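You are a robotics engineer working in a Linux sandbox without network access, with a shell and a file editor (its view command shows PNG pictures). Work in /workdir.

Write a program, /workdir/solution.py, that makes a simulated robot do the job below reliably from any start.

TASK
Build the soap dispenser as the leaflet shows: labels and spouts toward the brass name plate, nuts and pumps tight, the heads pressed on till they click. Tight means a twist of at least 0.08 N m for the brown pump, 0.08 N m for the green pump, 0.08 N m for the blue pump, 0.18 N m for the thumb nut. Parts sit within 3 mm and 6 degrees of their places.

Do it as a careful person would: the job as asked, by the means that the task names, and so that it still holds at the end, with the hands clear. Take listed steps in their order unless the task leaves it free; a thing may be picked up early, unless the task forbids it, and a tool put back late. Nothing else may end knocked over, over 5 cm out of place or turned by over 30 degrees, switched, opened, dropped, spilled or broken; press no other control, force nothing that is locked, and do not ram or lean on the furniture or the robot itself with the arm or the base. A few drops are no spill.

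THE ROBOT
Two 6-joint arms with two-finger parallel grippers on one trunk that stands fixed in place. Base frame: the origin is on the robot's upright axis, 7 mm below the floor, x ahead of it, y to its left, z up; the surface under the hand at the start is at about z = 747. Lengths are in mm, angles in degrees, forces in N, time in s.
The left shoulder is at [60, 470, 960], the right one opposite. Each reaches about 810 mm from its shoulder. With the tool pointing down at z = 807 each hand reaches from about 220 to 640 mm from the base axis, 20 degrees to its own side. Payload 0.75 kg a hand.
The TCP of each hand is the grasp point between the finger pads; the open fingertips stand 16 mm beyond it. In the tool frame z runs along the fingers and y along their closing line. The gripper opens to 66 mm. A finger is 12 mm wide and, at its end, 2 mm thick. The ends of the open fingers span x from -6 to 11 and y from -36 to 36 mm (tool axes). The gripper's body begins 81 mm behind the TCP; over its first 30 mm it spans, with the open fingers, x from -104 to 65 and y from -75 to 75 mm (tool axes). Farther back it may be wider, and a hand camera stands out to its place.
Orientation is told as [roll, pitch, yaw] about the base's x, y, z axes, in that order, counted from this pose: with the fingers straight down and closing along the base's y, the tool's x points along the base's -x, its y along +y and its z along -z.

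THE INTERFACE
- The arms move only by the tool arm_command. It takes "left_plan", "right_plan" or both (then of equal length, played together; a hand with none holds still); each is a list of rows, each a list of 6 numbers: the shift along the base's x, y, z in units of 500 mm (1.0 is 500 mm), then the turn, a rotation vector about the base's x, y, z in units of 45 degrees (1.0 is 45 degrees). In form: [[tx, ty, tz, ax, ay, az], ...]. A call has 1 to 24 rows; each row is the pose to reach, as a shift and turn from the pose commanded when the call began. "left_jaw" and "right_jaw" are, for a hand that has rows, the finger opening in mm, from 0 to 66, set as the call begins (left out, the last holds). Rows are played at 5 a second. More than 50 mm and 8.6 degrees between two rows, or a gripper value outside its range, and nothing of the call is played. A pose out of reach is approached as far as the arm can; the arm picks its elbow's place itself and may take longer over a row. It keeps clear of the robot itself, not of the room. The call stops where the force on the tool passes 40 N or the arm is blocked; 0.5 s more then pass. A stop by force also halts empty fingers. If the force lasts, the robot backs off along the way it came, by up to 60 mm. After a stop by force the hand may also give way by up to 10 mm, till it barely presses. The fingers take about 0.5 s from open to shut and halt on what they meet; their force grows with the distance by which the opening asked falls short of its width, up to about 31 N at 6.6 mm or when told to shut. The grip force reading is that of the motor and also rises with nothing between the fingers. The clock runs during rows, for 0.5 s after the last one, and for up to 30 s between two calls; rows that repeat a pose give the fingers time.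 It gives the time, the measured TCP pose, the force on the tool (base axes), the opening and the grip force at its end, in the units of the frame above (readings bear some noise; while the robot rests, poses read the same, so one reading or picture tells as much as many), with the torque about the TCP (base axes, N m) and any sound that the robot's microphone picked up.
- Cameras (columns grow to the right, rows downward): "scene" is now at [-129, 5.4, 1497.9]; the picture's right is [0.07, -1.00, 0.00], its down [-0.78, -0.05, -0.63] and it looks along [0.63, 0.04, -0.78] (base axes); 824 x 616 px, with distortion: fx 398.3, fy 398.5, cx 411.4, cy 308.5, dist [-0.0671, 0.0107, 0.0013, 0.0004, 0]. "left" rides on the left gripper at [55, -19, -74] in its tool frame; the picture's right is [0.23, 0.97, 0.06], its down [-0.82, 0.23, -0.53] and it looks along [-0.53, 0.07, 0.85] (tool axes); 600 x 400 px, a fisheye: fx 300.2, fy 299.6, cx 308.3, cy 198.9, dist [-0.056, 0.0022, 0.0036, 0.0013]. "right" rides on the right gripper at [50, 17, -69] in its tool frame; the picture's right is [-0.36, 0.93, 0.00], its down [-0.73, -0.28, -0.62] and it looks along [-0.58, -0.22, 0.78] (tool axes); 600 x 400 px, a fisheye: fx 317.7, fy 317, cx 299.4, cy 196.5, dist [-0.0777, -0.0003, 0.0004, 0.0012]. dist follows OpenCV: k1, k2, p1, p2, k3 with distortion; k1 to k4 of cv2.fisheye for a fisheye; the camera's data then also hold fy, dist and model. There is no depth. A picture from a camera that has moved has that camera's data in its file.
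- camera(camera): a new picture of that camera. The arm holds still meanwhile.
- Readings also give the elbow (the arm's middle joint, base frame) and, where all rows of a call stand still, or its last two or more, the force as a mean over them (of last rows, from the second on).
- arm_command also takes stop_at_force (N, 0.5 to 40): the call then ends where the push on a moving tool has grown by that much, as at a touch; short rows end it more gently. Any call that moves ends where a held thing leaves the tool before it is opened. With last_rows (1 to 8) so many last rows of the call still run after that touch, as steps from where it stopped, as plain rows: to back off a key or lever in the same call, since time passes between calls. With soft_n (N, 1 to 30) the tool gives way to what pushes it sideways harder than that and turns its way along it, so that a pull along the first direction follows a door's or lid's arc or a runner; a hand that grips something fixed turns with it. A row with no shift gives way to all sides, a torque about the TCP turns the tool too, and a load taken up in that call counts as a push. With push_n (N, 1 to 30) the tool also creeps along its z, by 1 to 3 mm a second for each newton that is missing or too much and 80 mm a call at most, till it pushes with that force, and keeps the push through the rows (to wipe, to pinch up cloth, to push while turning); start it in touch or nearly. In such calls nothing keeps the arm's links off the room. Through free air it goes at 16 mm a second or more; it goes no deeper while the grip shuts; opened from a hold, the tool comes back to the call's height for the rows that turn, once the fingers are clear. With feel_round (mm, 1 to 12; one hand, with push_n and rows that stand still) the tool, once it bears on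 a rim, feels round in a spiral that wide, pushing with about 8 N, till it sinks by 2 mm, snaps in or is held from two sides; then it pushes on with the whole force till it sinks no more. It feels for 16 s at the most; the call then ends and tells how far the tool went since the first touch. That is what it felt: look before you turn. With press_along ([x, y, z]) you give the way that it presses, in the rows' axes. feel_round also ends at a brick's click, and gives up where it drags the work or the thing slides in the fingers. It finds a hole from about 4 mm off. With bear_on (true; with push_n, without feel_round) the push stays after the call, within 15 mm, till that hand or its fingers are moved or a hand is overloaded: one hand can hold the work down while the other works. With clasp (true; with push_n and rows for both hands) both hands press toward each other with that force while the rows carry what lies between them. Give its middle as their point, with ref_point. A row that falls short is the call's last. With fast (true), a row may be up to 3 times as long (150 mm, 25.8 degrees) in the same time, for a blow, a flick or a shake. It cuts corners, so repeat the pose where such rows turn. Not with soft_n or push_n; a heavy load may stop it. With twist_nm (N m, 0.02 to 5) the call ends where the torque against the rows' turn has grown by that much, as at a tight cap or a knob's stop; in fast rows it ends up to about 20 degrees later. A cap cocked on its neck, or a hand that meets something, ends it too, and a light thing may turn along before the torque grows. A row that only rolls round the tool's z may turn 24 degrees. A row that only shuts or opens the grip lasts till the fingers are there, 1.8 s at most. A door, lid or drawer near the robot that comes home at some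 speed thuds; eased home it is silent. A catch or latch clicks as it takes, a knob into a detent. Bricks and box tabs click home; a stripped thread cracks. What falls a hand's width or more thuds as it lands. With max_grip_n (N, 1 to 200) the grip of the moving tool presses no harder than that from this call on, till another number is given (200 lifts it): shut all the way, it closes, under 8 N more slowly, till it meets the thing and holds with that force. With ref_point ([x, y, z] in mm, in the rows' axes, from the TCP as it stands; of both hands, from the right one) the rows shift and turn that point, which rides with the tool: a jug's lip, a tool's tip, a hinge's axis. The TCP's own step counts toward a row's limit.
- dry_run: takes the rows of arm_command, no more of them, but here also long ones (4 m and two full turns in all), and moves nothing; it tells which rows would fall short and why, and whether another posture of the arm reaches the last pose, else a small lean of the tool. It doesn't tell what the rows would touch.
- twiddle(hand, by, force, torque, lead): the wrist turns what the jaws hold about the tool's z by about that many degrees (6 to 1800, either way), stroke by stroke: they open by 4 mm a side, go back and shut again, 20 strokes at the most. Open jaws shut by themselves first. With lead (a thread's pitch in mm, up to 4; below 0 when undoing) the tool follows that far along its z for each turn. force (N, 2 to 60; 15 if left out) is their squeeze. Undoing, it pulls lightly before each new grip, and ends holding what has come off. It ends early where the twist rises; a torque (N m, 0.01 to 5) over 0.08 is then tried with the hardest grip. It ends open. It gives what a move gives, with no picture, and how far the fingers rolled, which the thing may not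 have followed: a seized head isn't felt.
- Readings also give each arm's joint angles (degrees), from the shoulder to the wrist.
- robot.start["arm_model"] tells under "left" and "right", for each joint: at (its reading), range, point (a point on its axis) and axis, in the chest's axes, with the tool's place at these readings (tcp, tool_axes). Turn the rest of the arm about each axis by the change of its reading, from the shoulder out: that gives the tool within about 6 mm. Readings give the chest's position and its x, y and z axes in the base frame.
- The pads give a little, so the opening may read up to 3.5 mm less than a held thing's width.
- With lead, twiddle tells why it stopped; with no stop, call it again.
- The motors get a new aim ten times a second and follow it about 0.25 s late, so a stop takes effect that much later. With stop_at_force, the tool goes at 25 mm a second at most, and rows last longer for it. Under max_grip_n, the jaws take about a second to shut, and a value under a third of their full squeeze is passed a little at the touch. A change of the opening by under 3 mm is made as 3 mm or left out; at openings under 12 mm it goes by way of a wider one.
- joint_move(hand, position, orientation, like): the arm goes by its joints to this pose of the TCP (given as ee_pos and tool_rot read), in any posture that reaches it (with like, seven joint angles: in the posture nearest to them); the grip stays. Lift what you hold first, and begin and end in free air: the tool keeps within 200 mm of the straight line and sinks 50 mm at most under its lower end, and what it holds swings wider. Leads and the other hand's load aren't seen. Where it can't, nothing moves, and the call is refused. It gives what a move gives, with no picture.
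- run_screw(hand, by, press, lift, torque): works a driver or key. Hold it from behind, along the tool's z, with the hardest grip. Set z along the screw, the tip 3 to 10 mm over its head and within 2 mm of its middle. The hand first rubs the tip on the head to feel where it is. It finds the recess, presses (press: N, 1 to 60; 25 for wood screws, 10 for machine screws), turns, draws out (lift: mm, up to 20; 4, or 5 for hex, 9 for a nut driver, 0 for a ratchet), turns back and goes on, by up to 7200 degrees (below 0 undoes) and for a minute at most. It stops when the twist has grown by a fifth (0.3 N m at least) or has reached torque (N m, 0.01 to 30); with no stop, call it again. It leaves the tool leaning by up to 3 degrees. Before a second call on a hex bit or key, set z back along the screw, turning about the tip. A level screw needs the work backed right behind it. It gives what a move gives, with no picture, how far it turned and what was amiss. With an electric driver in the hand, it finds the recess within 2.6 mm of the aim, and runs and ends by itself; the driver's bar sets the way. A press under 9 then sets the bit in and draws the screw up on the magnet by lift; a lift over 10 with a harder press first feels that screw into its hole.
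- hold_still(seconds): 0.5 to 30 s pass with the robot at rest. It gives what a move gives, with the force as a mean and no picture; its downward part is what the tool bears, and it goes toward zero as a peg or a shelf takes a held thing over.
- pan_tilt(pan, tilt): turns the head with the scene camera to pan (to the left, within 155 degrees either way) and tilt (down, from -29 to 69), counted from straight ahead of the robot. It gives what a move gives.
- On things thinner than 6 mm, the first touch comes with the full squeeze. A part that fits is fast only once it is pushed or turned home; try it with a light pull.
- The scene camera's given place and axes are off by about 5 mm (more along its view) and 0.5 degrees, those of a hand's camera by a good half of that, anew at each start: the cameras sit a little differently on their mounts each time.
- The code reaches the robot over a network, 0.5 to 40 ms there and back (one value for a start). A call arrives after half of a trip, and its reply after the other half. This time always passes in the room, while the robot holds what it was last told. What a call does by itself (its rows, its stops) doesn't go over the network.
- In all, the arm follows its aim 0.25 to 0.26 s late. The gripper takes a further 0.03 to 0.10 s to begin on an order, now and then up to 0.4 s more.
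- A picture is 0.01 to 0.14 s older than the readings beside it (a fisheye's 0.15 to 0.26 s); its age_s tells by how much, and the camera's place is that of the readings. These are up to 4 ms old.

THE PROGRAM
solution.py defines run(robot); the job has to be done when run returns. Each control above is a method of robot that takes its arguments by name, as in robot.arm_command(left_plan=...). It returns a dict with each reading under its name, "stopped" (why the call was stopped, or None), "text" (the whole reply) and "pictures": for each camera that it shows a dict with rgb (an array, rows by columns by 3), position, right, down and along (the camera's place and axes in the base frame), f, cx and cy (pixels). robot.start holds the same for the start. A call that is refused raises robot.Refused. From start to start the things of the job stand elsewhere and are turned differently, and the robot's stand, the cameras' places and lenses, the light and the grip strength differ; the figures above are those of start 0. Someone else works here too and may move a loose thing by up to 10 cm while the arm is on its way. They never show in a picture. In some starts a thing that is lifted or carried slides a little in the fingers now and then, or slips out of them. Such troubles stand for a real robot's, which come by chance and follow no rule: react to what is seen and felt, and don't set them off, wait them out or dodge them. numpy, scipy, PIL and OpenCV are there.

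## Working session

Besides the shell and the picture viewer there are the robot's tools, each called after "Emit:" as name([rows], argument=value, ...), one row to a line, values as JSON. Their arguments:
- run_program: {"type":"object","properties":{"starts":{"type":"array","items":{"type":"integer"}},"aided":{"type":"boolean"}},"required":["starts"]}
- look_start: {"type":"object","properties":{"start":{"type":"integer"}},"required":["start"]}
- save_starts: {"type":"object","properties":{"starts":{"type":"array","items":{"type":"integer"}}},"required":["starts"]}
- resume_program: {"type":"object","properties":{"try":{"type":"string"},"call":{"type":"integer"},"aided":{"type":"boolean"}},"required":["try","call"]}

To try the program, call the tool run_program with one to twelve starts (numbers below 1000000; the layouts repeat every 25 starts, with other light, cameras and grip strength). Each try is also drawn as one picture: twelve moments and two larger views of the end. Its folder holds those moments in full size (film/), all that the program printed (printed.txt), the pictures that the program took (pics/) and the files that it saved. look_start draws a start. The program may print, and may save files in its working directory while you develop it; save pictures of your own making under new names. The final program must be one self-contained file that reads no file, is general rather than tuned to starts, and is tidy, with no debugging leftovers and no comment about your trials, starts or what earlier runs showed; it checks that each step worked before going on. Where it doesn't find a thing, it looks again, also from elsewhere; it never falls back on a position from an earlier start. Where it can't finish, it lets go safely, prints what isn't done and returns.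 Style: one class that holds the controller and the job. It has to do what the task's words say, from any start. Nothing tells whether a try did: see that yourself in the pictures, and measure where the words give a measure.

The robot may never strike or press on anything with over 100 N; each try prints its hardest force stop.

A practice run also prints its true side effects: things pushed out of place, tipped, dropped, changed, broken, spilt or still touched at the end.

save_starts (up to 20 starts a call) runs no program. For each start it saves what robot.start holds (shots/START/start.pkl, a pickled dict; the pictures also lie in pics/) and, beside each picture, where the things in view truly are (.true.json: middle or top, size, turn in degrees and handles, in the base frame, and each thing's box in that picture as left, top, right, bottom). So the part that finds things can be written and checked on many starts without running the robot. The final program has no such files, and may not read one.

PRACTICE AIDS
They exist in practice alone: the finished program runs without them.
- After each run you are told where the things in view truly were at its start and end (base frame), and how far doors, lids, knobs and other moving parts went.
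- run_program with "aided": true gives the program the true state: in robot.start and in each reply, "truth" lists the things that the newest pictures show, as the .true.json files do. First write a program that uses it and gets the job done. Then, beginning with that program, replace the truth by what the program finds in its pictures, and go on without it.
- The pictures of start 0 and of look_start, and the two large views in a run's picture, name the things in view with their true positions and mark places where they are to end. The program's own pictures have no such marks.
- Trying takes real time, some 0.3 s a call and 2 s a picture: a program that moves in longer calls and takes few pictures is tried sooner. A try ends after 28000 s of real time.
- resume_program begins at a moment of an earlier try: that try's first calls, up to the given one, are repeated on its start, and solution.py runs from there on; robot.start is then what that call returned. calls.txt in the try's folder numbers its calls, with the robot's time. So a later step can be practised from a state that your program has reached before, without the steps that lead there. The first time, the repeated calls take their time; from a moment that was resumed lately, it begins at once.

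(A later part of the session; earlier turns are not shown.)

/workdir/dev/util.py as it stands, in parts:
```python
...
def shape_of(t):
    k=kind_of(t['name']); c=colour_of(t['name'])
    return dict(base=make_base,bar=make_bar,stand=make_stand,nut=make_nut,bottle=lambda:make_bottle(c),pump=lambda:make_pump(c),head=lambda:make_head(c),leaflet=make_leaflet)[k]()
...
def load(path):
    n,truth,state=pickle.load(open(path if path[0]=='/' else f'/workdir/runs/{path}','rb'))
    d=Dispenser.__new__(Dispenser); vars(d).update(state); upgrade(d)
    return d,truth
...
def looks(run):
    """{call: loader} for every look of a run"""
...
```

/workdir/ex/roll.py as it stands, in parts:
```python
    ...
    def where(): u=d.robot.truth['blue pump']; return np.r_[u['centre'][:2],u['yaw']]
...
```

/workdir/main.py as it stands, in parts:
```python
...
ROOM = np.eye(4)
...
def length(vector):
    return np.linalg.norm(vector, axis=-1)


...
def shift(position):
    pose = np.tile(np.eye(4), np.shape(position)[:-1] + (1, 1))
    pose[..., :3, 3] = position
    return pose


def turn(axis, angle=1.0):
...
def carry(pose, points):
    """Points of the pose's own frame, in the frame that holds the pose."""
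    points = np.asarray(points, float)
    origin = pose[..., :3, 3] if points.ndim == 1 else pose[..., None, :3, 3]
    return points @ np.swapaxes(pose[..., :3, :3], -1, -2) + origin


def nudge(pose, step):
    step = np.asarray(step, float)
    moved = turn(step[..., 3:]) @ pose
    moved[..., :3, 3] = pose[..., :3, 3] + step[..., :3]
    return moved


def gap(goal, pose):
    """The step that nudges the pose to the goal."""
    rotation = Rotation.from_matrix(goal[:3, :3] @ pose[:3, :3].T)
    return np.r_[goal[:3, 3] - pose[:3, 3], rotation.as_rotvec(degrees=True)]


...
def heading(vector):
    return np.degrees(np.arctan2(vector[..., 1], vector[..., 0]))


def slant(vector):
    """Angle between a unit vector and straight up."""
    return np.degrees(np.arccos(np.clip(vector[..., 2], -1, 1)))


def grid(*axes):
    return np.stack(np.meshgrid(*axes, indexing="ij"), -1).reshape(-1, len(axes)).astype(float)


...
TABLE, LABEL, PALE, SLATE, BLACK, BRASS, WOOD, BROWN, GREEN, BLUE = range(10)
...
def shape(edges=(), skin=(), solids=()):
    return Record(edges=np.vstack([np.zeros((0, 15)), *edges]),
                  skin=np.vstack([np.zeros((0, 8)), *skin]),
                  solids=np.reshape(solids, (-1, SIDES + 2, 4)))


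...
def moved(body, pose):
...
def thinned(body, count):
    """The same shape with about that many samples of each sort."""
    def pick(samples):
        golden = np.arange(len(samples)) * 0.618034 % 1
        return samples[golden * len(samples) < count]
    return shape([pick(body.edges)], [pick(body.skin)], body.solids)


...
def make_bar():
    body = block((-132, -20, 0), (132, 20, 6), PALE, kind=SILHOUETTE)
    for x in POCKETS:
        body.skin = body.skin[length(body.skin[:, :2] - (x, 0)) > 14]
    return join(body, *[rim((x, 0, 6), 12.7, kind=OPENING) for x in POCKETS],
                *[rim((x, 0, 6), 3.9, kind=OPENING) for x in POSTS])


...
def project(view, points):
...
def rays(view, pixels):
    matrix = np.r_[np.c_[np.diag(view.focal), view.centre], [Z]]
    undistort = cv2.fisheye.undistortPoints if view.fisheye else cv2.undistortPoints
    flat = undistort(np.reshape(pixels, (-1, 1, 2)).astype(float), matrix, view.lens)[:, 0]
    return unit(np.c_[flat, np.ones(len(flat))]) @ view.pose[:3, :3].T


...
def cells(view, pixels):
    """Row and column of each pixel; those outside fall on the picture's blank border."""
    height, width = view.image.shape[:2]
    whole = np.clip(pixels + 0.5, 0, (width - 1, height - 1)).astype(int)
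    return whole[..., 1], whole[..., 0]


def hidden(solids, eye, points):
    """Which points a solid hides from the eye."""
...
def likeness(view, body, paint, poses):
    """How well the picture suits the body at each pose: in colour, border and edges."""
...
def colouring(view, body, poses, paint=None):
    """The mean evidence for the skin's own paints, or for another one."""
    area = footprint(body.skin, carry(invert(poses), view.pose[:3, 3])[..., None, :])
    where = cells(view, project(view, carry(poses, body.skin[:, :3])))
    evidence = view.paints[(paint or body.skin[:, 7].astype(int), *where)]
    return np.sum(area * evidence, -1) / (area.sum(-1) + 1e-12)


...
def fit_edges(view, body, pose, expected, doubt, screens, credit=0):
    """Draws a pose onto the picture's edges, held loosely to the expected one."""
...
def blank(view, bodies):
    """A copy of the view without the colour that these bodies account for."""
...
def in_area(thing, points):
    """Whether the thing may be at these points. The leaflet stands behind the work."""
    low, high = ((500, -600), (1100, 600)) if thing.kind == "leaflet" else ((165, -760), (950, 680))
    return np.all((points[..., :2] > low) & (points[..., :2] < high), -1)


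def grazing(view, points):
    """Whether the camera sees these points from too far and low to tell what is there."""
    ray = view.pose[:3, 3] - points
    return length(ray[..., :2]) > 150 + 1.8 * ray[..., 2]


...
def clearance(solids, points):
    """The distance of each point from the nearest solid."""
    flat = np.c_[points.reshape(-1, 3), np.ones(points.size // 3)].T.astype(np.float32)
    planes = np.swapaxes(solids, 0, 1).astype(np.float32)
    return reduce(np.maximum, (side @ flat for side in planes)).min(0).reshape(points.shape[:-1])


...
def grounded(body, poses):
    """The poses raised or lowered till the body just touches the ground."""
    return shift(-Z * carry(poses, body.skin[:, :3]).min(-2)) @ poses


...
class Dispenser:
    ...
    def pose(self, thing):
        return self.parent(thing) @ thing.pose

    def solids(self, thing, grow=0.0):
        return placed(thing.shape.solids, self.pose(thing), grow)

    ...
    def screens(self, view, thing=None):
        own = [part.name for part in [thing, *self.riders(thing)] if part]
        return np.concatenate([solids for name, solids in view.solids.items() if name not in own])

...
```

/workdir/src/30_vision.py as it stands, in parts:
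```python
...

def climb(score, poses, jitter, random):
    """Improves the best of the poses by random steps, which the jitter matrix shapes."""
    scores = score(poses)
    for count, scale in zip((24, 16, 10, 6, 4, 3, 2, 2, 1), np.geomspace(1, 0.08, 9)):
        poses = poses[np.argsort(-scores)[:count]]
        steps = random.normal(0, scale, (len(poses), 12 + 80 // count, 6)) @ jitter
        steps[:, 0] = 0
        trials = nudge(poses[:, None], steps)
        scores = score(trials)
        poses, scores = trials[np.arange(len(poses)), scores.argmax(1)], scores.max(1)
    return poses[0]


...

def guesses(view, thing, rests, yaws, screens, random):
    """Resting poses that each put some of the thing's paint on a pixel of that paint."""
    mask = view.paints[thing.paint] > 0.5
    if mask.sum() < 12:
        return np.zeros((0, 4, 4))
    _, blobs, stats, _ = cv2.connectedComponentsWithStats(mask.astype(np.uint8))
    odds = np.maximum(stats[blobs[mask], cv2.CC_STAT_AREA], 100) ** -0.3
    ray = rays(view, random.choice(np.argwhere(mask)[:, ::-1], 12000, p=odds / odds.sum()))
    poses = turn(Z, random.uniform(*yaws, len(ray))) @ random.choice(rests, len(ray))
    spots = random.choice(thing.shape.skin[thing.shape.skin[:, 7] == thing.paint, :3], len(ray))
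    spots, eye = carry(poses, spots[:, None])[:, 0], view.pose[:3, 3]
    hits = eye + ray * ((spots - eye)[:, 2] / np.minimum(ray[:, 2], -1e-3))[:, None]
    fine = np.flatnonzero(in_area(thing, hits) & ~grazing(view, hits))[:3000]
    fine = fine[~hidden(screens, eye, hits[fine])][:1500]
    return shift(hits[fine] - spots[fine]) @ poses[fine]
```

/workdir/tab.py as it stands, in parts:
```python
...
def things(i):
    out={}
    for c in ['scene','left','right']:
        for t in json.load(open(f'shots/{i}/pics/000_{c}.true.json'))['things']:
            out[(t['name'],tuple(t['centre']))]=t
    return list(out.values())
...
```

View /workdir/v/a.png

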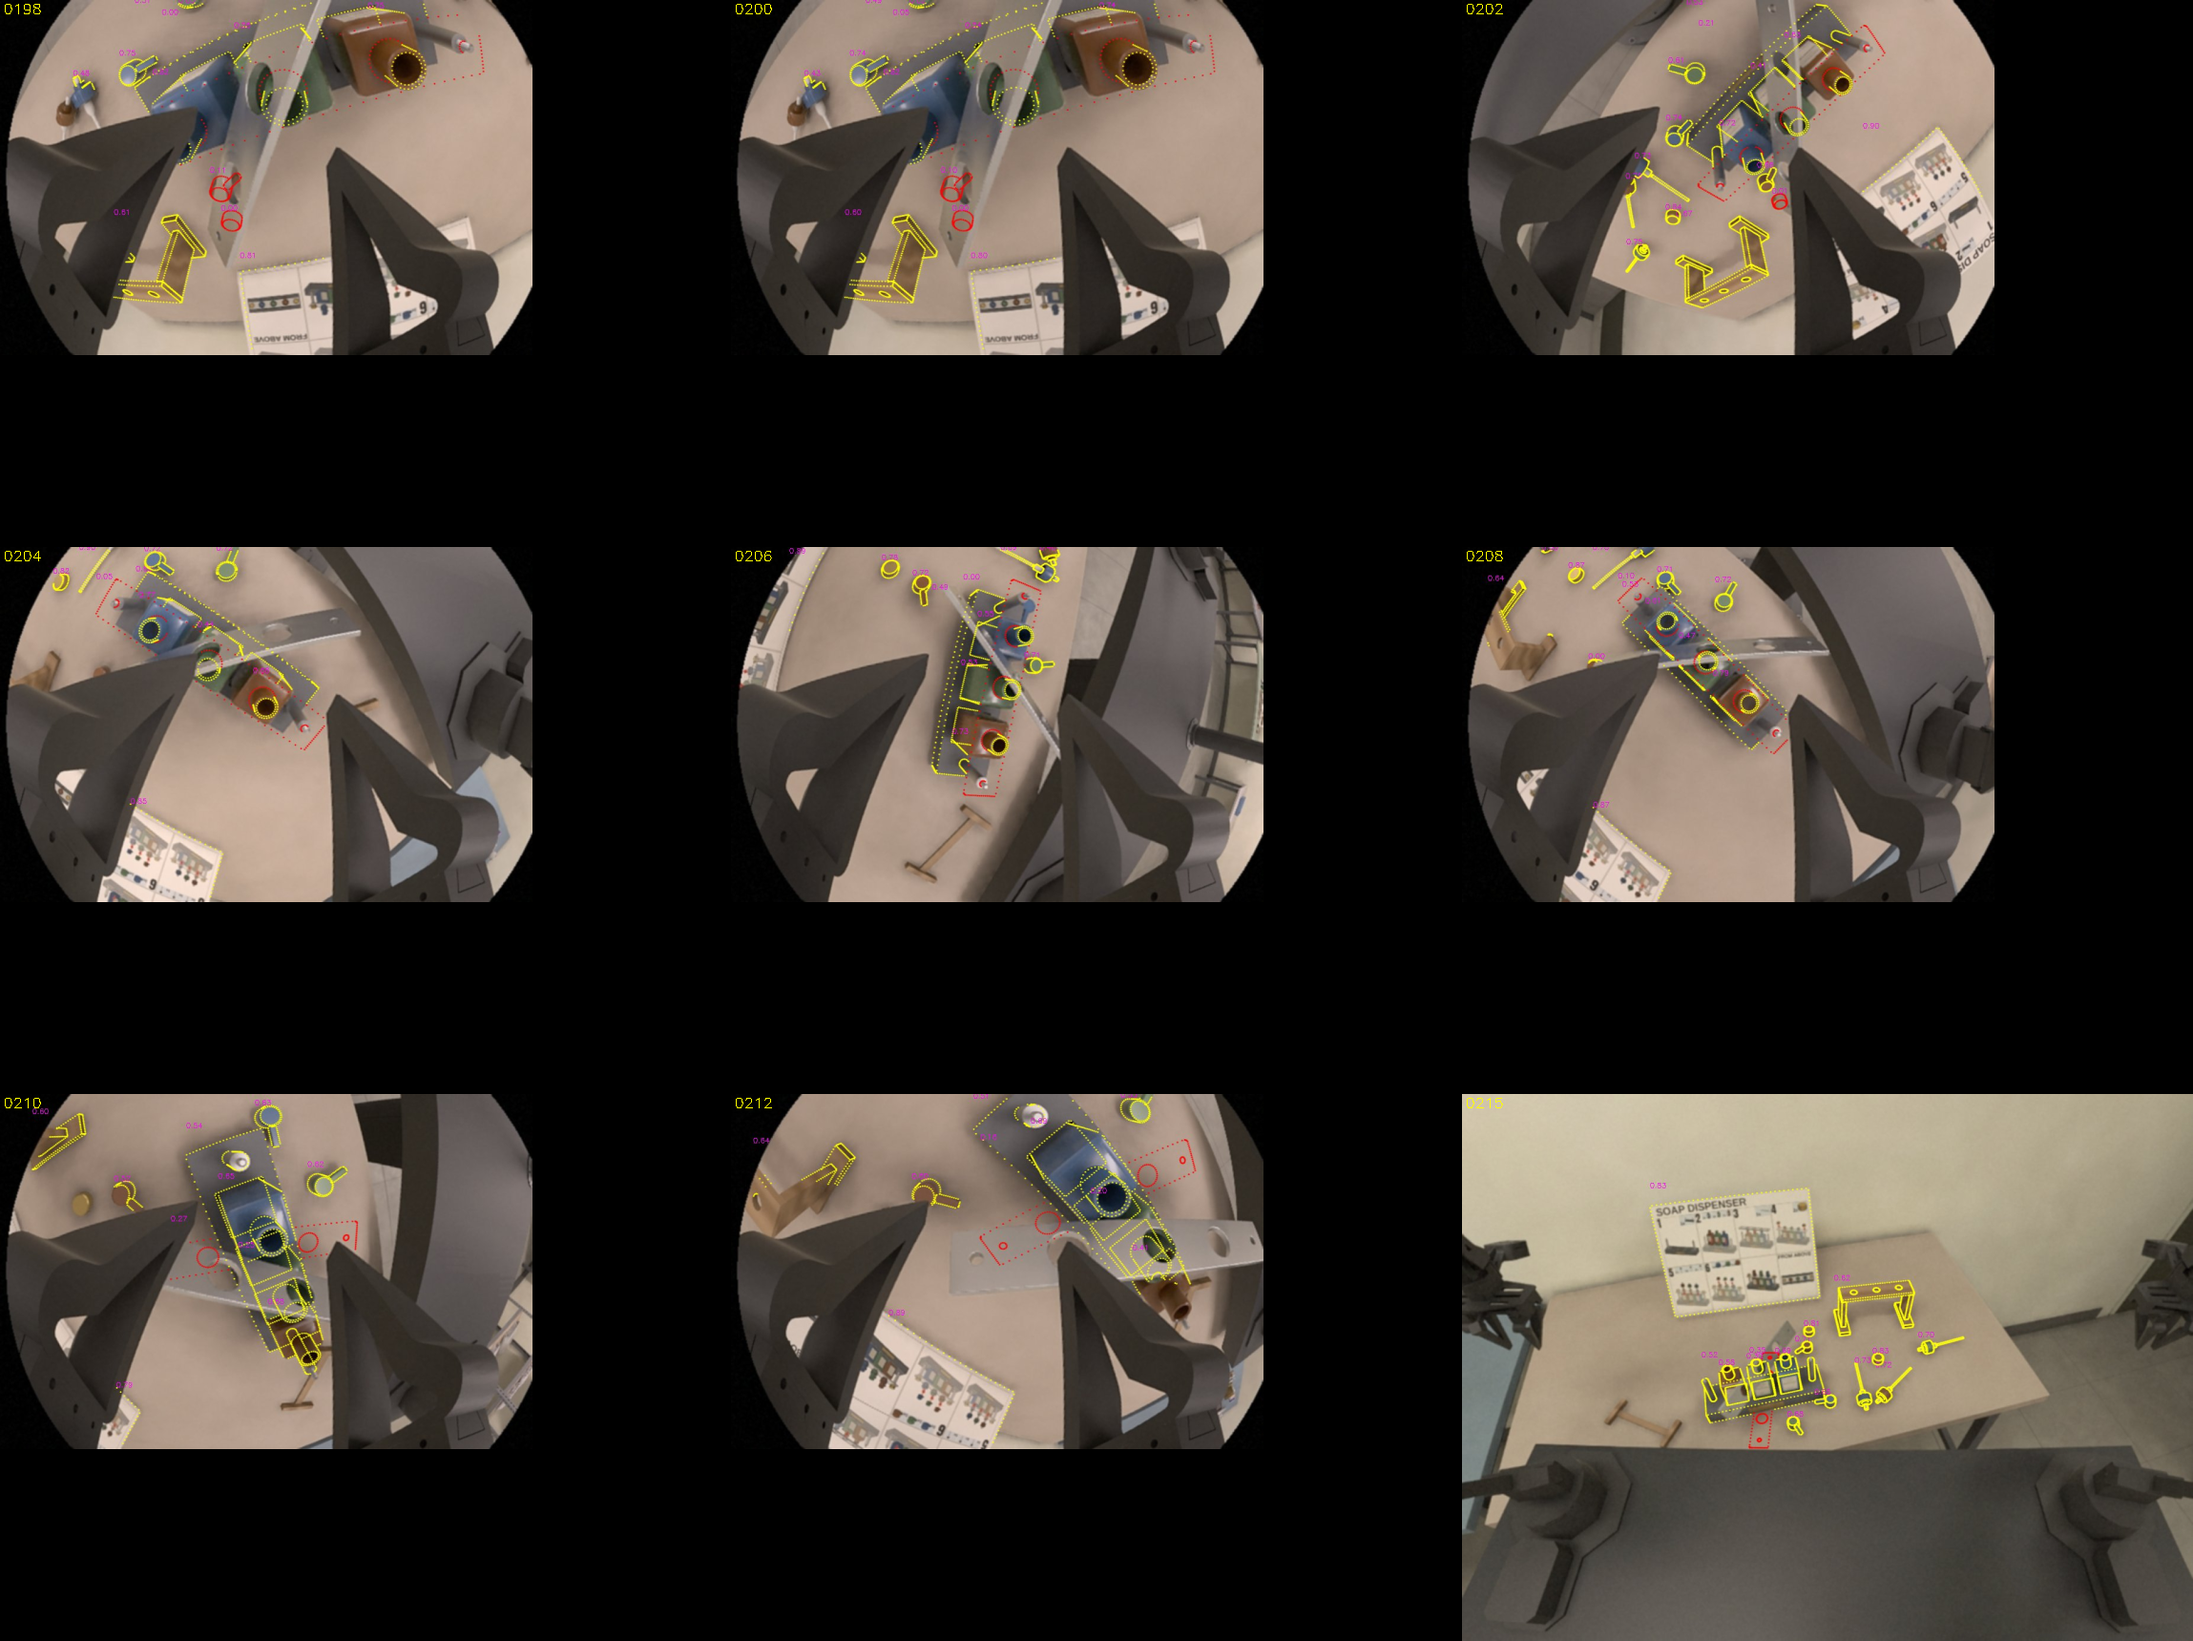

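```bash
cd /workdir && cat > dev/t70.py <<'E'
from util import *
import sys
rnd=np.random.default_rng(int(sys.argv[1]) if len(sys.argv)>1 else 0)
CASES=[('049_start142',284,323,(414,-35,811)),('049_start145',200,228,(351,155,862))]
bar=make_bar(); middle=np.array([0,0,3.]); coarse=moved(thinned(bar,130),shift(-middle))
def prep(v):
    b=blank(v,[(shape_of(dict(name=n)),P,PALE) for n,P in v.things.items() if n=='leaflet'])
    b.scr=v.screens('lock bar'); return b
def bclimb(score,poses,jit):
    scores=score(poses)
    for count, scale in zip((24, 16, 10, 6, 4, 3, 2, 2, 1), np.geomspace(1, 0.08, 9)):
        poses=poses[np.argsort(-scores)[:count]]
        steps=rnd.normal(0,scale,(len(poses),12+80//count,6))*jit; steps[:,0]=0
        trials=poses[:,None]@nudge(ROOM,steps); scores=score(trials)
        poses,scores=trials[np.arange(len(poses)),scores.argmax(1)],scores.max(1)
    return poses[0],scores[0]
if __name__=='__main__':
  for run,a,b,c in CASES:
    L=looks(run); V=[(n,prep(L[n]())) for n in L if a<=n<=b]
    views=[v for n,v in V]
    score=lambda P:sum(likeness(v,coarse,PALE,P) for v in views)/len(views)
    best=None
    for k in range(3):
        seeds=shift(np.array(c)+rnd.normal(0,4,(1500,3)))@turn(rnd.normal(0,200,(1500,3)))
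        P,s=bclimb(score,seeds,np.array([5,5,5,20,5,5.]))
        if best is None or s>best[1]: best=P,s
    P,s=best; print(run,P[:3,3],heading(P[:3,0]),slant(P[:3,2]),slant(P[:3,0]),s)
    pickle.dump(P,open(f'/tmp/{run}.true','wb'))
    for n,v in V:
        Q=P@shift(-middle); g=fit_edges(v,bar,Q,Q,np.diag((5,5,6,6,6,5.))**2,v.scr)
        print(n,v.cam,'like %.2f col %.2f fit %.2f share %.2f worth %.2f'%(likeness(v,coarse,PALE,P[None])[0],colouring(v,g.part,g.pose),g.fit,g.share,g.worth),gap(g.pose,Q).round(1))
E
cd dev && export OMP_NUM_THREADS=1 && time python t70.py
```

```text
049_start142 [414.33 -36.76 809.48] 68.36466753717062 145.24762651873482 123.73627527437657 0.4152518516611414
284 left like 0.56 col 0.96 fit 0.72 share 0.75 worth 0.72 [ 3.2 -3.5 -4.3  1.2 -1.7  2.1]
286 left like 0.75 col 0.96 fit 0.72 share 0.90 worth 0.72 [ 0.9 -0.6 -1.1  0.4 -1.3  1.1]
289 left like 0.55 col 0.61 fit 0.43 share 0.94 worth 0.43 [ 3.2  0.3 -7.1  2.1  3.7 -1.4]
291 left like 0.84 col 1.00 fit 0.80 share 1.00 worth 0.80 [-0.8 -0.1  1.4 -1.1 -4.   3.5]
293 left like 0.58 col 0.85 fit 0.81 share 0.74 worth 0.81 [ 1.   1.7 -2.9  2.  -2.2  2.1]
295 left like 0.19 col 0.72 fit 0.65 share 0.46 worth 0.63 [ 2.1 -2.7 -1.8  1.  -1.3  1.3]
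298 scene like 0.67 col 0.71 fit 0.60 share 1.00 worth 0.60 [-0.5 -1.9 -2.1 -0.3  2.9 -2.2]
302 left like 0.62 col 0.94 fit 0.75 share 0.71 worth 0.75 [ 0.1 -0.3  0.4  2.6  2.6 -1.4]
305 left like 0.43 col 0.94 fit 0.71 share 0.61 worth 0.71 [-0.  -2.2 -0.2  1.6 -2.   2. ]
309 right like 0.11 col 0.64 fit 0.58 share 0.57 worth 0.49 [ 0.   1.7 -0.2 -1.2 -6.1  5.8]
312 right like 0.01 col 0.00 fit 0.00 share 0.00 worth 0.00 [0. 0. 0. 0. 0. 0.]
315 left like -0.00 col 0.00 fit 0.00 share 0.00 worth 0.00 [0. 0. 0. 0. 0. 0.]
317 scene like 0.67 col 0.72 fit 0.58 share 1.00 worth 0.58 [-0.5 -1.5 -2.3  0.   3.2 -2.1]
319 left like 0.00 col 0.00 fit 0.00 share 0.00 worth 0.00 [0. 0. 0. 0. 0. 0.]
321 left like 0.00 col 0.00 fit 0.00 share 0.00 worth 0.00 [0. 0. 0. 0. 0. 0.]
323 scene like 0.67 col 0.72 fit 0.61 share 1.00 worth 0.61 [-0.6 -1.4 -2.  -0.1  3.  -1.9]
049_start145 [353.04 152.25 862.26] -25.058956825404817 120.33969682158727 90.26520278121777 0.3979227329209833
200 left like 0.32 col 0.40 fit 0.72 share 0.59 worth 0.72 [ 0.9 -0.1 -2.7 -1.1  0.4 -0.2]
202 left like 0.31 col 0.13 fit 0.56 share 0.75 worth 0.56 [-0.7  1.9 -4.  -2.4 -0.4 -0.4]
204 left like 0.16 col -0.03 fit 0.37 share 0.53 worth 0.37 [-15.9   6.7   6.8  -6.  -15.8  -0.6]
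206 left like 0.65 col 1.00 fit 0.69 share 0.92 worth 0.69 [-3.8  1.4 -0.9 -0.8 -1.9  0.6]
208 left like 0.31 col 0.21 fit 0.56 share 0.65 worth 0.56 [-12.6   6.    4.3  -2.8 -11.9   2.4]
210 left like 0.08 col 0.15 fit 0.56 share 0.53 worth 0.50 [-0.2 -0.1 -2.8  6.3  1.7  1.8]
212 left like 0.53 col 0.82 fit 0.67 share 0.87 worth 0.67 [ 0.9  4.1 -7.5 -0.9  0.4  0.2]
215 scene like 0.59 col 0.64 fit 0.73 share 0.99 worth 0.73 [-1.8  0.9 -2.1  3.  -1.  -0.3]
217 left like 0.52 col 0.99 fit 0.79 share 0.79 worth 0.79 [-2.2 -2.  -2.4 -2.3 -0.1  0.8]
220 left like 0.08 col 0.10 fit 0.47 share 0.36 worth 0.35 [-0.  -0.2 -3.5  7.7 -1.4 -0.5]
222 left like 0.19 col 0.25 fit 0.62 share 0.50 worth 0.62 [-2.   0.3  0.1 -0.9  0.7 -0.5]
224 left like 0.63 col 1.00 fit 0.81 share 0.85 worth 0.81 [-3.7 -8.4 -8.6 -4.3  3.9 -1.6]
226 left like 0.63 col 0.94 fit 0.75 share 0.85 worth 0.75 [-2.5  0.5 -0.9 -1.   0.   0.1]
228 scene like 0.58 col 0.63 fit 0.73 share 1.00 worth 0.73 [-1.9  1.1 -1.9  2.6 -0.6 -0.3]
real	0m24.258s
user	0m23.084s
sys	0m0.882s
```

```bash
cd /workdir && cat > dev/t71.py <<'E'
from t70 import *
NV=int(sys.argv[2]); 
def seedsfor(views,P0):
    view=views[0]; mask=view.paints[PALE]>.5; N=30000
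    _, blobs, stats, _ = cv2.connectedComponentsWithStats(mask.astype(np.uint8))
    odds = np.maximum(stats[blobs[mask], cv2.CC_STAT_AREA], 100) ** -0.3
    ray=rays(view,rnd.choice(np.argwhere(mask)[:,::-1],N,p=odds/odds.sum()))
    rests=turn(rnd.normal(0,1,(1000,3))*rnd.uniform(5,60,(1000,1)))
    rests=shift(Z*(P0+130*rnd.random((1000,1))**3))@grounded(bar,rests)
    poses=turn(Z,rnd.uniform(0,360,N))@rnd.choice(rests,N)
    spots=rnd.choice(bar.skin[:,:3],N); spots,eye=carry(poses,spots[:,None])[:,0],view.pose[:3,3]
    hits = eye + ray * ((spots - eye)[:, 2] / np.minimum(ray[:, 2], -1e-3))[:, None]
    fine=np.flatnonzero(in_area(Record(kind='bar'),hits)&~grazing(view,hits))
    poses=shift(hits[fine]-spots[fine])@poses[fine]
    pts=carry(poses,thinned(bar,16).skin[:,:3])
    sup=np.concatenate([s for n,s in view.solids.items() if n not in('lock bar','leaflet',0,1)])
    near=clearance(sup,poses[:,:3,3])<140; poses=poses[near][:8000]; pts=pts[near][:8000]
    cl=clearance(sup,pts); ok=(cl.min(-1)<15)&((cl<-3).mean(-1)<.15)
    poses=poses[ok]
    col=sum(colouring(v,thinned(bar,30),poses) for v in views)
    return poses[np.argsort(-col)[:600]]@shift(middle),(len(fine),near.sum(),ok.sum())
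for run,a,b,c in CASES:
    L=looks(run); V=[(n,prep(L[n]())) for n in L if a<=n<=b]; T=pickle.load(open(f'/tmp/{run}.true','rb'))
    z0=V[0][1].things['base'][2,3]
    for i,(n,v) in enumerate(V):
        t0=time.time(); views=[w for _,w in V[max(0,i-NV+1):i+1]][::-1]
        seeds,info=seedsfor(views,z0); out=[]; t1=time.time()
        for k in range(3):
            if len(seeds)<20: break
            P,s=bclimb(lambda P:sum(likeness(w,coarse,PALE,P) for w in views)/len(views),seeds,np.array([25,10,10,25,8,8.]))
            seeds=seeds[(length(seeds[:,:3,3]-P[:3,3])>30)|(abs(seeds[:,:3,0]@P[:3,0])<.95)]
            out.append('%.2f:%3.0f/%2.0f/%2.0f'%(s,length(P[:3,3]-T[:3,3]),np.degrees(np.arccos(abs(P[:3,0]@T[:3,0]))),np.degrees(np.arccos(abs(P[:3,2]@T[:3,2])))))
        print(n,v.cam[0],*out,info,'%.1f %.1f'%(t1-t0,time.time()-t1),flush=True)
E
cd dev && export OMP_NUM_THREADS=1 && (python t71.py 0 1 > /tmp/a1.txt & python t71.py 0 4 > /tmp/a4.txt; wait); paste <(cut -c1-52 /tmp/a1.txt) <(sed 's/np.int64//g' /tmp/a4.txt)
```

```text
284 l 0.64:110/78/43 0.69:123/63/45 0.67: 61/56/44 (	284 l 0.64:110/78/43 0.69:123/63/45 0.67: 61/56/44 (17811, (16141), (4270)) 0.2 0.5
286 l 0.70: 90/58/53 0.75: 62/27/57 0.69: 83/41/50 (	286 l 0.55:149/81/38 0.52:136/84/46 0.54:150/78/45 (17308, (17101), (4374)) 0.2 0.9
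289 l 0.58: 88/58/29 0.63: 85/26/34 0.58: 67/46/32 (	289 l 0.41:151/81/29 0.43: 21/ 2/49 0.35:157/86/44 (17820, (16653), (4514)) 0.2 1.3
291 l 0.83:  6/ 3/ 3 0.75: 23/ 5/29 0.84: 16/ 1/20 (	291 l 0.67:  1/ 2/ 2 0.66:  1/ 0/ 1 0.37:  7/ 4/51 (17072, (15465), (4160)) 0.3 1.8
293 l 0.51: 85/14/26 0.52: 77/40/71 0.59: 17/ 4/65 (	293 l 0.67:  2/ 1/ 4 0.37: 37/ 4/64 0.67:  2/ 1/ 1 (30000, (29969), (4861)) 0.3 1.7
295 l 0.38:106/42/37 0.44: 75/ 2/65 0.48: 46/31/39 (	295 l 0.51:  1/ 0/ 0 0.50:  1/ 1/ 2 0.44: 60/ 1/ 1 (29968, (29957), (4634)) 0.2 1.8
298 s 0.65:139/74/38 0.65:114/70/43 0.65: 58/40/58 (	298 s 0.56:  1/ 1/ 2 0.38: 10/ 3/15 0.40: 21/ 2/38 (7124, (3208), (1462)) 0.1 1.7
302 l 0.53: 56/49/44 0.52: 62/35/70 0.66:113/46/73 (	302 l 0.40:  4/ 5/ 6 0.44: 61/ 1/ 5 0.51:  1/ 1/ 6 (29982, (29898), (4389)) 0.3 1.7
305 l 0.71:269/48/48 0.71:236/35/49 0.58:382/59/52 (	305 l 0.46:  1/ 1/ 2 0.28: 22/ 3/85 0.29: 97/84/35 (29440, (29065), (4194)) 0.3 1.8
309 r 0.47:139/59/30 0.47:132/50/22 0.51:160/79/34 (	309 r 0.45:  1/ 0/ 1 0.38:160/77/42 0.33:144/75/30 (29984, (29814), (4668)) 0.3 1.8
312 r 0.34:485/64/64 0.32:417/43/46 0.31:477/52/73 (	312 r 0.09:437/52/63 0.08:459/44/45 0.09:452/28/74 (22719, (4288), (844)) 0.1 1.7
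315 l 0.29:301/59/61 0.17:282/58/54 0.20:287/62/61 (	315 l 0.06:301/59/61 0.07:390/16/66 0.05:302/39/72 (11361, (7492), (2704)) 0.2 1.7
317 s 0.67:186/43/33 0.64: 55/84/42 0.67: 31/37/35 (	317 s 0.16:163/36/34 0.15: 17/12/37 0.17: 18/ 6/32 (7068, (2993), (1346)) 0.1 1.8
319 l 0.42:479/81/68 0.38:489/74/41 0.42:500/68/55 (	319 l 0.07:517/69/79 0.10:655/84/75 0.08:526/76/88 (4375, (1789), (46)) 0.1 1.4
321 l 0.41:428/66/70 0.56:480/88/81 0.39:470/77/53 (	321 l 0.09:509/57/63 0.11:373/75/62 0.14:469/24/24 (6237, (3951), (189)) 0.1 1.5
323 s 0.67:146/42/34 0.61: 96/63/36 0.65:145/42/33 (	323 s 0.31:127/66/33 0.32:113/71/44 0.31: 98/72/39 (6993, (2970), (1268)) 0.1 1.7
200 l 0.76:124/ 8/34 0.77: 95/20/39 0.76:139/38/39 (	200 l 0.76:124/ 8/34 0.77: 95/20/39 0.76:139/38/39 (20455, (20228), (4410)) 0.2 0.5
202 l 0.63:108/ 0/48 0.58:118/48/46 0.59:105/16/47 (	202 l 0.43: 72/33/40 0.51: 84/32/40 0.43: 72/25/39 (17574, (14993), (3573)) 0.2 1.0
204 l 0.71:139/35/40 0.67:124/14/39 0.53:147/ 5/38 (	204 l 0.38: 65/34/42 0.36: 66/31/25 0.42: 81/40/38 (22070, (20599), (4551)) 0.2 1.3
206 l 0.53:104/60/42 0.80: 37/59/ 9 0.69:162/22/ 8 (	206 l 0.26: 71/28/12 0.27: 97/35/40 0.28: 63/ 1/13 (19359, (17921), (3389)) 0.3 1.9
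208 l 0.81: 91/44/27 0.83: 86/35/28 0.76:113/39/26 (	208 l 0.32: 10/ 3/27 0.32: 13/ 2/ 9 0.30:105/47/27 (25356, (23546), (4439)) 0.2 1.9
210 l 0.65:101/23/59 0.62:111/ 6/59 0.64:109/12/61 (	210 l 0.21: 66/29/10 0.33:  5/ 2/11 0.25:133/40/40 (23795, (23133), (4008)) 0.3 1.8
212 l 0.68:253/10/71 0.64:196/37/76 0.65:158/33/76 (	212 l 0.31:127/41/26 0.29:144/38/27 0.29: 14/ 9/10 (28000, (27281), (4184)) 0.2 1.9
215 s 0.68:106/15/60 0.67:107/27/60 0.70:115/17/60 (	215 s 0.36:  4/ 4/ 5 0.27:113/40/66 0.26: 42/10/62 (6482, (2709), (1276)) 0.1 1.8
217 l 0.79:188/13/ 6 0.79: 95/19/ 2 0.81:202/13/ 1 (	217 l 0.26: 80/28/58 0.27: 58/26/60 0.43:  2/ 1/ 2 (25549, (24452), (3942)) 0.3 1.7
220 l 0.44:112/39/56 0.41:238/84/83 0.54:145/17/58 (	220 l 0.27:106/43/59 0.27: 98/19/58 0.27:111/41/58 (29980, (24689), (3332)) 0.2 1.7
222 l 0.48:198/67/48 0.48:243/45/46 0.49:252/82/54 (	222 l 0.22:260/29/ 6 0.10: 15/33/58 0.32:  6/ 0/ 3 (29727, (28446), (3399)) 0.3 1.7
224 l 0.90:189/ 1/ 4 0.89:110/ 7/ 5 0.81: 99/35/ 8 (	224 l 0.29:106/84/ 4 0.22:139/23/ 5 0.17: 67/16/ 5 (28199, (26865), (4111)) 0.2 1.8
226 l 0.80: 99/19/14 0.74: 71/18/21 0.74: 52/12/13 (	226 l 0.17:128/ 4/ 3 0.11:188/76/78 0.11:184/69/26 (21308, (20348), (3782)) 0.3 1.7
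228 s 0.65: 83/32/61 0.69:137/12/59 0.70:115/15/60 (	228 s 0.13:518/51/33 0.09:567/35/60 0.12:661/28/65 (6648, (2743), (1238)) 0.1 1.8
```

```bash
cd /workdir && cat > dev/t72.py <<'E'
from t70 import *
NV=int(sys.argv[2]); MODE=sys.argv[3]
few=thinned(bar,30)
def seedsfor(views,z0):
    view=views[0]; mask=view.paints[PALE]>.5; N=60000; eye=view.pose[:3,3]
    ray=rays(view,rnd.choice(np.argwhere(mask)[:,::-1],N))
    hits=eye+ray*((z0+rnd.uniform(0,150,N)-eye[2])/np.minimum(ray[:,2],-1e-3))[:,None]
    hits=hits[in_area(Record(kind='bar'),hits)&~grazing(view,hits)]
    ev=sum(v.paints[PALE][cells(v,project(v,hits))] for v in views)
    w=np.exp(1.5*ev.astype(float)); hits=rnd.choice(hits,20000,p=w/w.sum())
    poses=shift(hits)@turn(rnd.normal(0,80,(20000,3)))@turn(rnd.normal(0,80,(20000,3)))@shift(-rnd.choice(bar.skin[:,:3],20000))
    pts=carry(poses,few.skin[:,:3]); ok=pts[...,2].min(-1)>z0-10; poses,pts=poses[ok],pts[ok]
    col=sum(colouring(v,few,poses) for v in views); o=np.argsort(-col)[:2000]; poses,pts=poses[o],pts[o]
    sup=np.concatenate([s for n,s in view.solids.items() if n not in('lock bar','leaflet',0,1)])
    cl=clearance(sup,pts); ok2=(cl.min(-1)<20)&((cl<-3).mean(-1)<.2)
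    return poses[ok2][:600]@shift(middle),(int(ok.sum()),int(ok2.sum()))
for run,a,b,c in CASES:
    L=looks(run); V=[(n,prep(L[n]())) for n in L if a<=n<=b]; T=pickle.load(open(f'/tmp/{run}.true','rb'))
    z0=V[0][1].things['base'][2,3]
    if 'm' in MODE:
        for n,v in V:
            h,w=v.image.shape[:2]; px=grid(range(2,h,4),range(2,w,4))[:,::-1]; eye=v.pose[:3,3]
            m=hidden(v.scr,eye,eye+2000*rays(v,px)).reshape(h//4,w//4); m=np.kron(m,np.ones((4,4),bool))
            v.paints=np.where(m,np.maximum(v.paints,0),v.paints)
    for i,(n,v) in enumerate(V):
        t0=time.time(); views=[w for _,w in V[max(0,i-NV+1):i+1]][::-1]
        seeds,info=seedsfor(views,z0); out=[]; t1=time.time()
        for k in range(3):
            if len(seeds)<20: break
            P,s=bclimb(lambda P:sum(likeness(w,coarse,PALE,P) for w in views)/len(views),seeds,np.array([25,10,10,25,8,8.]))
            seeds=seeds[(length(seeds[:,:3,3]-P[:3,3])>30)|(abs(seeds[:,:3,0]@P[:3,0])<.95)]
            out.append('%.2f:%3.0f/%2.0f/%2.0f'%(s,length(P[:3,3]-T[:3,3]),np.degrees(np.arccos(abs(P[:3,0]@T[:3,0]))),np.degrees(np.arccos(abs(P[:3,2]@T[:3,2])))))
        print(n,v.cam[0],*out,'%.1f %.1f'%(t1-t0,time.time()-t1),flush=True)
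E
cd dev && export OMP_NUM_THREADS=1 && (python t72.py 0 6 x > /tmp/a1.txt & python t72.py 0 6 m > /tmp/a4.txt; wait); paste <(cut -c1-52 /tmp/a1.txt) <(sed 's/np.int64//g' /tmp/a4.txt)
```

```text
284 l 0.66: 93/66/45 0.62:424/81/69 0.62: 75/62/35 0	284 l 0.68:506/49/77 0.75:592/63/65 0.65:433/81/71 0.2 0.5
286 l 0.58: 20/ 3/ 6 0.47: 37/ 1/51 0.54:154/87/46 0	286 l 0.68:  7/ 2/ 2 0.59:  9/ 3/ 4 0.53:105/88/48 0.2 0.9
289 l 0.45:149/83/45 0.51:129/70/34 0.43:143/78/29 0	289 l 0.63:  5/ 1/ 3 0.44:147/88/27 0.47:143/81/37 0.3 1.3
291 l 0.65:  1/ 1/ 1 0.44: 17/ 2/33 0.40: 24/ 1/89 0	291 l 0.64:  7/ 2/ 2 0.34:152/84/48 0.41: 35/ 2/45 0.4 1.8
293 l 0.63:  1/ 1/ 3 0.42: 18/ 5/38 0.66:  0/ 0/ 1 0	293 l 0.62:  5/ 2/ 2 0.40: 38/ 4/45 0.53:  5/ 0/22 0.5 2.2
295 l 0.56:  2/ 3/ 3 0.41: 15/ 2/45 0.57:  1/ 0/ 3 0	295 l 0.59:  2/ 2/ 3 0.57:  3/ 1/ 0 0.55:  3/ 0/ 3 0.5 2.6
298 s 0.5 0.0	298 s 0.51: 15/ 2/43 0.62:  0/ 1/ 3 0.60:  2/ 1/ 1 0.5 2.1
302 l 0.57:  0/ 2/ 3 0.54:  2/ 3/ 2 0.55:  1/ 1/ 2 0	302 l 0.59:  1/ 1/ 3 0.59:  3/ 2/ 2 0.59:  1/ 1/ 2 0.6 2.7
305 l 0.55:  1/ 1/ 2 0.54:  3/ 1/ 1 0.52:  3/ 1/ 4 0	305 l 0.60:  1/ 1/ 1 0.54:  2/ 1/ 1 0.59:  1/ 0/ 2 0.5 2.7
309 r 0.38:  4/ 3/ 3 0.19: 36/12/65 0.17:141/75/53 0	309 r 0.49:  1/ 1/ 1 0.28: 34/13/34 0.30:  7/ 1/50 0.6 2.7
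312 r 0.6 0.0	312 r 0.5 0.0
315 l 0.09:209/26/32 0.07:211/34/30 0.08:268/46/66 0	315 l 0.10:251/18/38 0.12:312/51/36 0.11:101/26/44 0.4 2.4
317 s 0.5 0.0	317 s 0.5 0.0
319 l 0.6 0.0	319 l 0.5 0.0
321 l 0.4 0.0	321 l 0.4 0.0
323 s 0.5 0.0	323 s 0.5 0.0
200 l 0.73: 91/14/34 0.77:120/ 2/33 0.77:109/ 7/33 0	200 l 0.74:133/ 2/42 0.74:150/17/37 0.72:116/13/37 0.1 0.5
202 l 0.47: 77/ 7/37 0.42: 65/39/44 0.40: 55/35/24 0	202 l 0.51: 88/ 5/37 0.52: 75/26/38 0.58:110/41/39 0.2 0.9
204 l 0.37: 69/27/21 0.38: 64/35/39 0.38: 92/29/33 0	204 l 0.46: 67/15/40 0.50: 98/42/39 0.42: 29/ 8/39 0.3 1.4
206 l 0.33: 12/ 1/27 0.30: 48/ 0/ 9 0.30: 20/ 6/16 0	206 l 0.33: 47/ 0/ 1 0.31: 65/34/11 0.34: 46/ 2/11 0.4 1.8
208 l 0.34:131/46/28 0.33:101/51/26 0.27:129/26/29 0	208 l 0.35: 33/ 9/11 0.34: 62/ 7/26 0.31:111/ 7/26 0.6 2.3
210 l 0.32:  6/ 1/12 0.26: 53/ 5/21 0.28: 83/ 1/28 0	210 l 0.31: 64/ 1/ 2 0.34: 48/ 1/ 1 0.35: 33/ 0/26 0.7 2.8
212 l 0.34:  6/ 1/11 0.33: 11/ 0/26 0.28: 97/ 5/26 0	212 l 0.37: 12/ 3/25 0.32: 78/ 1/27 0.34:  8/ 4/12 0.7 2.8
215 s 0.6 0.0	215 s 0.44:  2/ 1/ 2 0.40:  8/ 4/ 8 0.43:  4/ 1/12 0.5 2.1
217 l 0.44:  3/ 1/ 1 0.37:  6/ 1/14 0.41:  4/ 1/ 6 0	217 l 0.48:  4/ 0/10 0.45:  3/ 1/ 9 0.35: 57/ 2/13 0.7 2.9
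220 l 0.26: 45/ 1/ 1 0.18: 46/15/46 0.33:  4/ 1/ 3 0	220 l 0.39:  3/ 1/ 6 0.34: 11/ 3/ 4 0.28: 98/32/59 0.7 2.8
222 l 0.25:  6/ 1/11 0.36:  3/ 0/ 1 0.28:  5/ 1/11 0	222 l 0.40:  3/ 1/ 1 0.35:  4/ 1/ 3 0.25: 59/29/56 0.8 2.8
224 l 0.32:  8/ 3/ 2 0.22: 21/16/ 5 0.19: 48/ 9/ 3 0	224 l 0.43: 24/ 0/ 2 0.45:  4/ 0/ 1 0.35: 21/ 2/ 6 0.7 2.8
226 l 0.41:  3/ 2/ 2 0.32: 54/ 1/ 4 0.27: 47/ 3/ 2 0	226 l 0.34: 46/ 2/ 1 0.46:  3/ 1/ 2 0.30: 14/ 8/ 6 0.6 2.8
228 s 0.6 0.0	228 s 0.5 0.0
```

```bash
cd /workdir && ./e <<'E'
p='src/30_vision.py'
s=open(p).read()
i=s.index('def guesses(')
s=s[:i]+'''def strikes(view, thing, heights, random):
    """Points at these heights that show in the thing's paint, and which of them are credible."""
    mask, eye = view.paints[thing.paint] > 0.5, view.pose[:3, 3]
    if mask.sum() < 12:
        return np.zeros((0, 3)), np.arange(0)
    _, blobs, stats, _ = cv2.connectedComponentsWithStats(mask.astype(np.uint8))
    odds = np.maximum(stats[blobs[mask], cv2.CC_STAT_AREA], 100) ** -0.3
    ray = rays(view, random.choice(np.argwhere(mask)[:, ::-1], len(heights), p=odds / odds.sum()))
    hits = eye + ray * ((heights - eye[2]) / np.minimum(ray[:, 2], -1e-3))[:, None]
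    return hits, np.flatnonzero(in_area(thing, hits) & ~grazing(view, hits))


def painted(thing):
    return thing.shape.skin[thing.shape.skin[:, 7] == thing.paint, :3]


def guesses(view, thing, rests, screens, random, count=12000):
    """Resting poses that each put some of the thing's paint on a pixel of that paint."""
    yaws = (-120, -60) if thing.kind == "leaflet" else (0, 360)
    poses = turn(Z, random.uniform(*yaws, count)) @ random.choice(rests, count)
    spots = carry(poses, random.choice(painted(thing), (count, 1)))[:, 0]
    hits, fine = strikes(view, thing, spots[:, 2], random)
    fine = fine[:3000][~hidden(screens, view.pose[:3, 3], hits[fine[:3000]])][:1500]
    return shift(hits[fine] - spots[fine]) @ poses[fine]


def tumbles(views, thing, ground, supports, random, count=20000):
    """Poses of any kind that touch a support and put the thing's paint where the views show it."""
    hits, fine = strikes(views[0], thing, ground + random.uniform(0, 160, 2 * count), random)
    hits, body = hits[fine], thinned(thing.shape, 30)
    hits = hits[clearance(supports, hits) < length(np.ptp(body.skin[:, :3], axis=0)) / 2 + 15]
    if not len(hits):
        return np.zeros((0, 4, 4))
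    evidence = sum(view.paints[thing.paint][cells(view, project(view, hits))] for view in views)
    poses = (shift(random.choice(hits[np.argsort(-evidence)[:1000]], count))
             @ turn(Z, random.uniform(0, 360, count))
             @ turn(random.normal(0, 1, (count, 3)), random.uniform(0, 70, count))
             @ random.choice(thing.rests * np.r_[1, 1, 1, 0] + np.diag([0, 0, 0, 1]), count)
             @ shift(-random.choice(painted(thing), count)))
    poses = poses[carry(poses, body.skin[:, :3])[..., 2].min(-1) > ground - 10]
    poses = poses[np.argsort(-sum(colouring(view, body, poses) for view in views))[:2000]]
    gaps = clearance(supports, carry(poses, body.skin[:, :3]))
    return poses[(gaps.min(-1) < 20) & (np.mean(gaps < -3, -1) < 0.2)][:600]
'''
open(p,'w').write(s)
sub(p,'''def climb(score, poses, jitter, random):''','''def climb(score, poses, jitter, random, move=nudge):''')
sub(p,'trials = nudge(poses[:, None], steps)','trials = move(poses[:, None], steps)')
E
grep -n "guesses\|stances\|\.seek(" -r dev/*.py ex/*.py | cut -c1-140 | head; cat ex/drops.py; cat ds
```

```text
# practice only: every part is let fall once on its first carry, to exercise the recovery
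LIMITS[:] = [70, 6000]
def let_fall(d, arm):
    t = arm.load; d.dropped.append(t.name); d.say('DROP', t.name, d.pose(t)[:3, 3])
    d.jaw(arm, d.opening(arm) + 9); d.jaw(arm, 0)
    if d.opening(arm) > 4.5:
        d.jaw(arm, 66); d.glide(arm, shift(35 * Z) @ d.tool(arm)); d.jaw(arm, 0)
    raise RuntimeError('practice drop')
_pick, _route = Dev.pick, Dev.follow_route
def pick(d, t, move):
    _pick(d, t, move)
    if t is d.current and t.name not in d.dropped and d.dice.random() < .65: let_fall(d, move.arm)
def follow_route(d, arm, goal, jaw):
    t = arm.load
    if t is not None and t is d.current and t.name not in d.dropped:
        path = d.route(arm, goal, 0); arm.haven = None
        d.swing(arm, path[:max(1, min(16, int(len(path) * d.dice.uniform(.25, .7))))]); let_fall(d, arm)
    _route(d, arm, goal, jaw)
Dev.pick, Dev.follow_route = pick, follow_route
def experiment(d):
    if not hasattr(d, 'dropped'):
        d.dropped, d.dice = [], np.random.default_rng(int(abs(d.reading['left_ee_pos'][0]) * 10 + abs(d.reading['left_force'][0]) * 1000))
        d.attempt(d.survey); d.attempt(d.place_base)
        d.dropped = [t.name for t in d.bottles if d.dice.random() < .5]
    for p in d.parts[[q is d.current for q in d.parts].index(True) if d.current else 0:]:
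        if p.done or (p.support and not p.support.done) or (p.kind == 'nut' and not d.bar.done): continue
        t0 = d.reading['t']
        ok = d.attempt(d.install, p); d.say('RESULT', p.name, 'ok' if ok and p.done else 'FAIL', int(d.reading['t'] - t0))
        if not ok: d.attempt(d.recover)
    for step in (d.recover, d.overview, d.restore_stand, d.overview): d.attempt(step)
    d.verdict()
#!/bin/bash
# ds run : results of drop practice
for d in $(ls -d runs/$1_start* | sort -V); do echo -n "$(basename $d): "; awk '/BEGIN/{n=0;dr=""} /^Trouble/{n++} /DROP/{dr="*"} /RESULT/{printf "%s%s%s:%s%s(%d) ", dr, substr($3,1,2), $4, ($5=="ok"?"":"FAIL"), $6, n} /Traceback/{printf "CRASH "}' $d/dev.txt; echo; done
```

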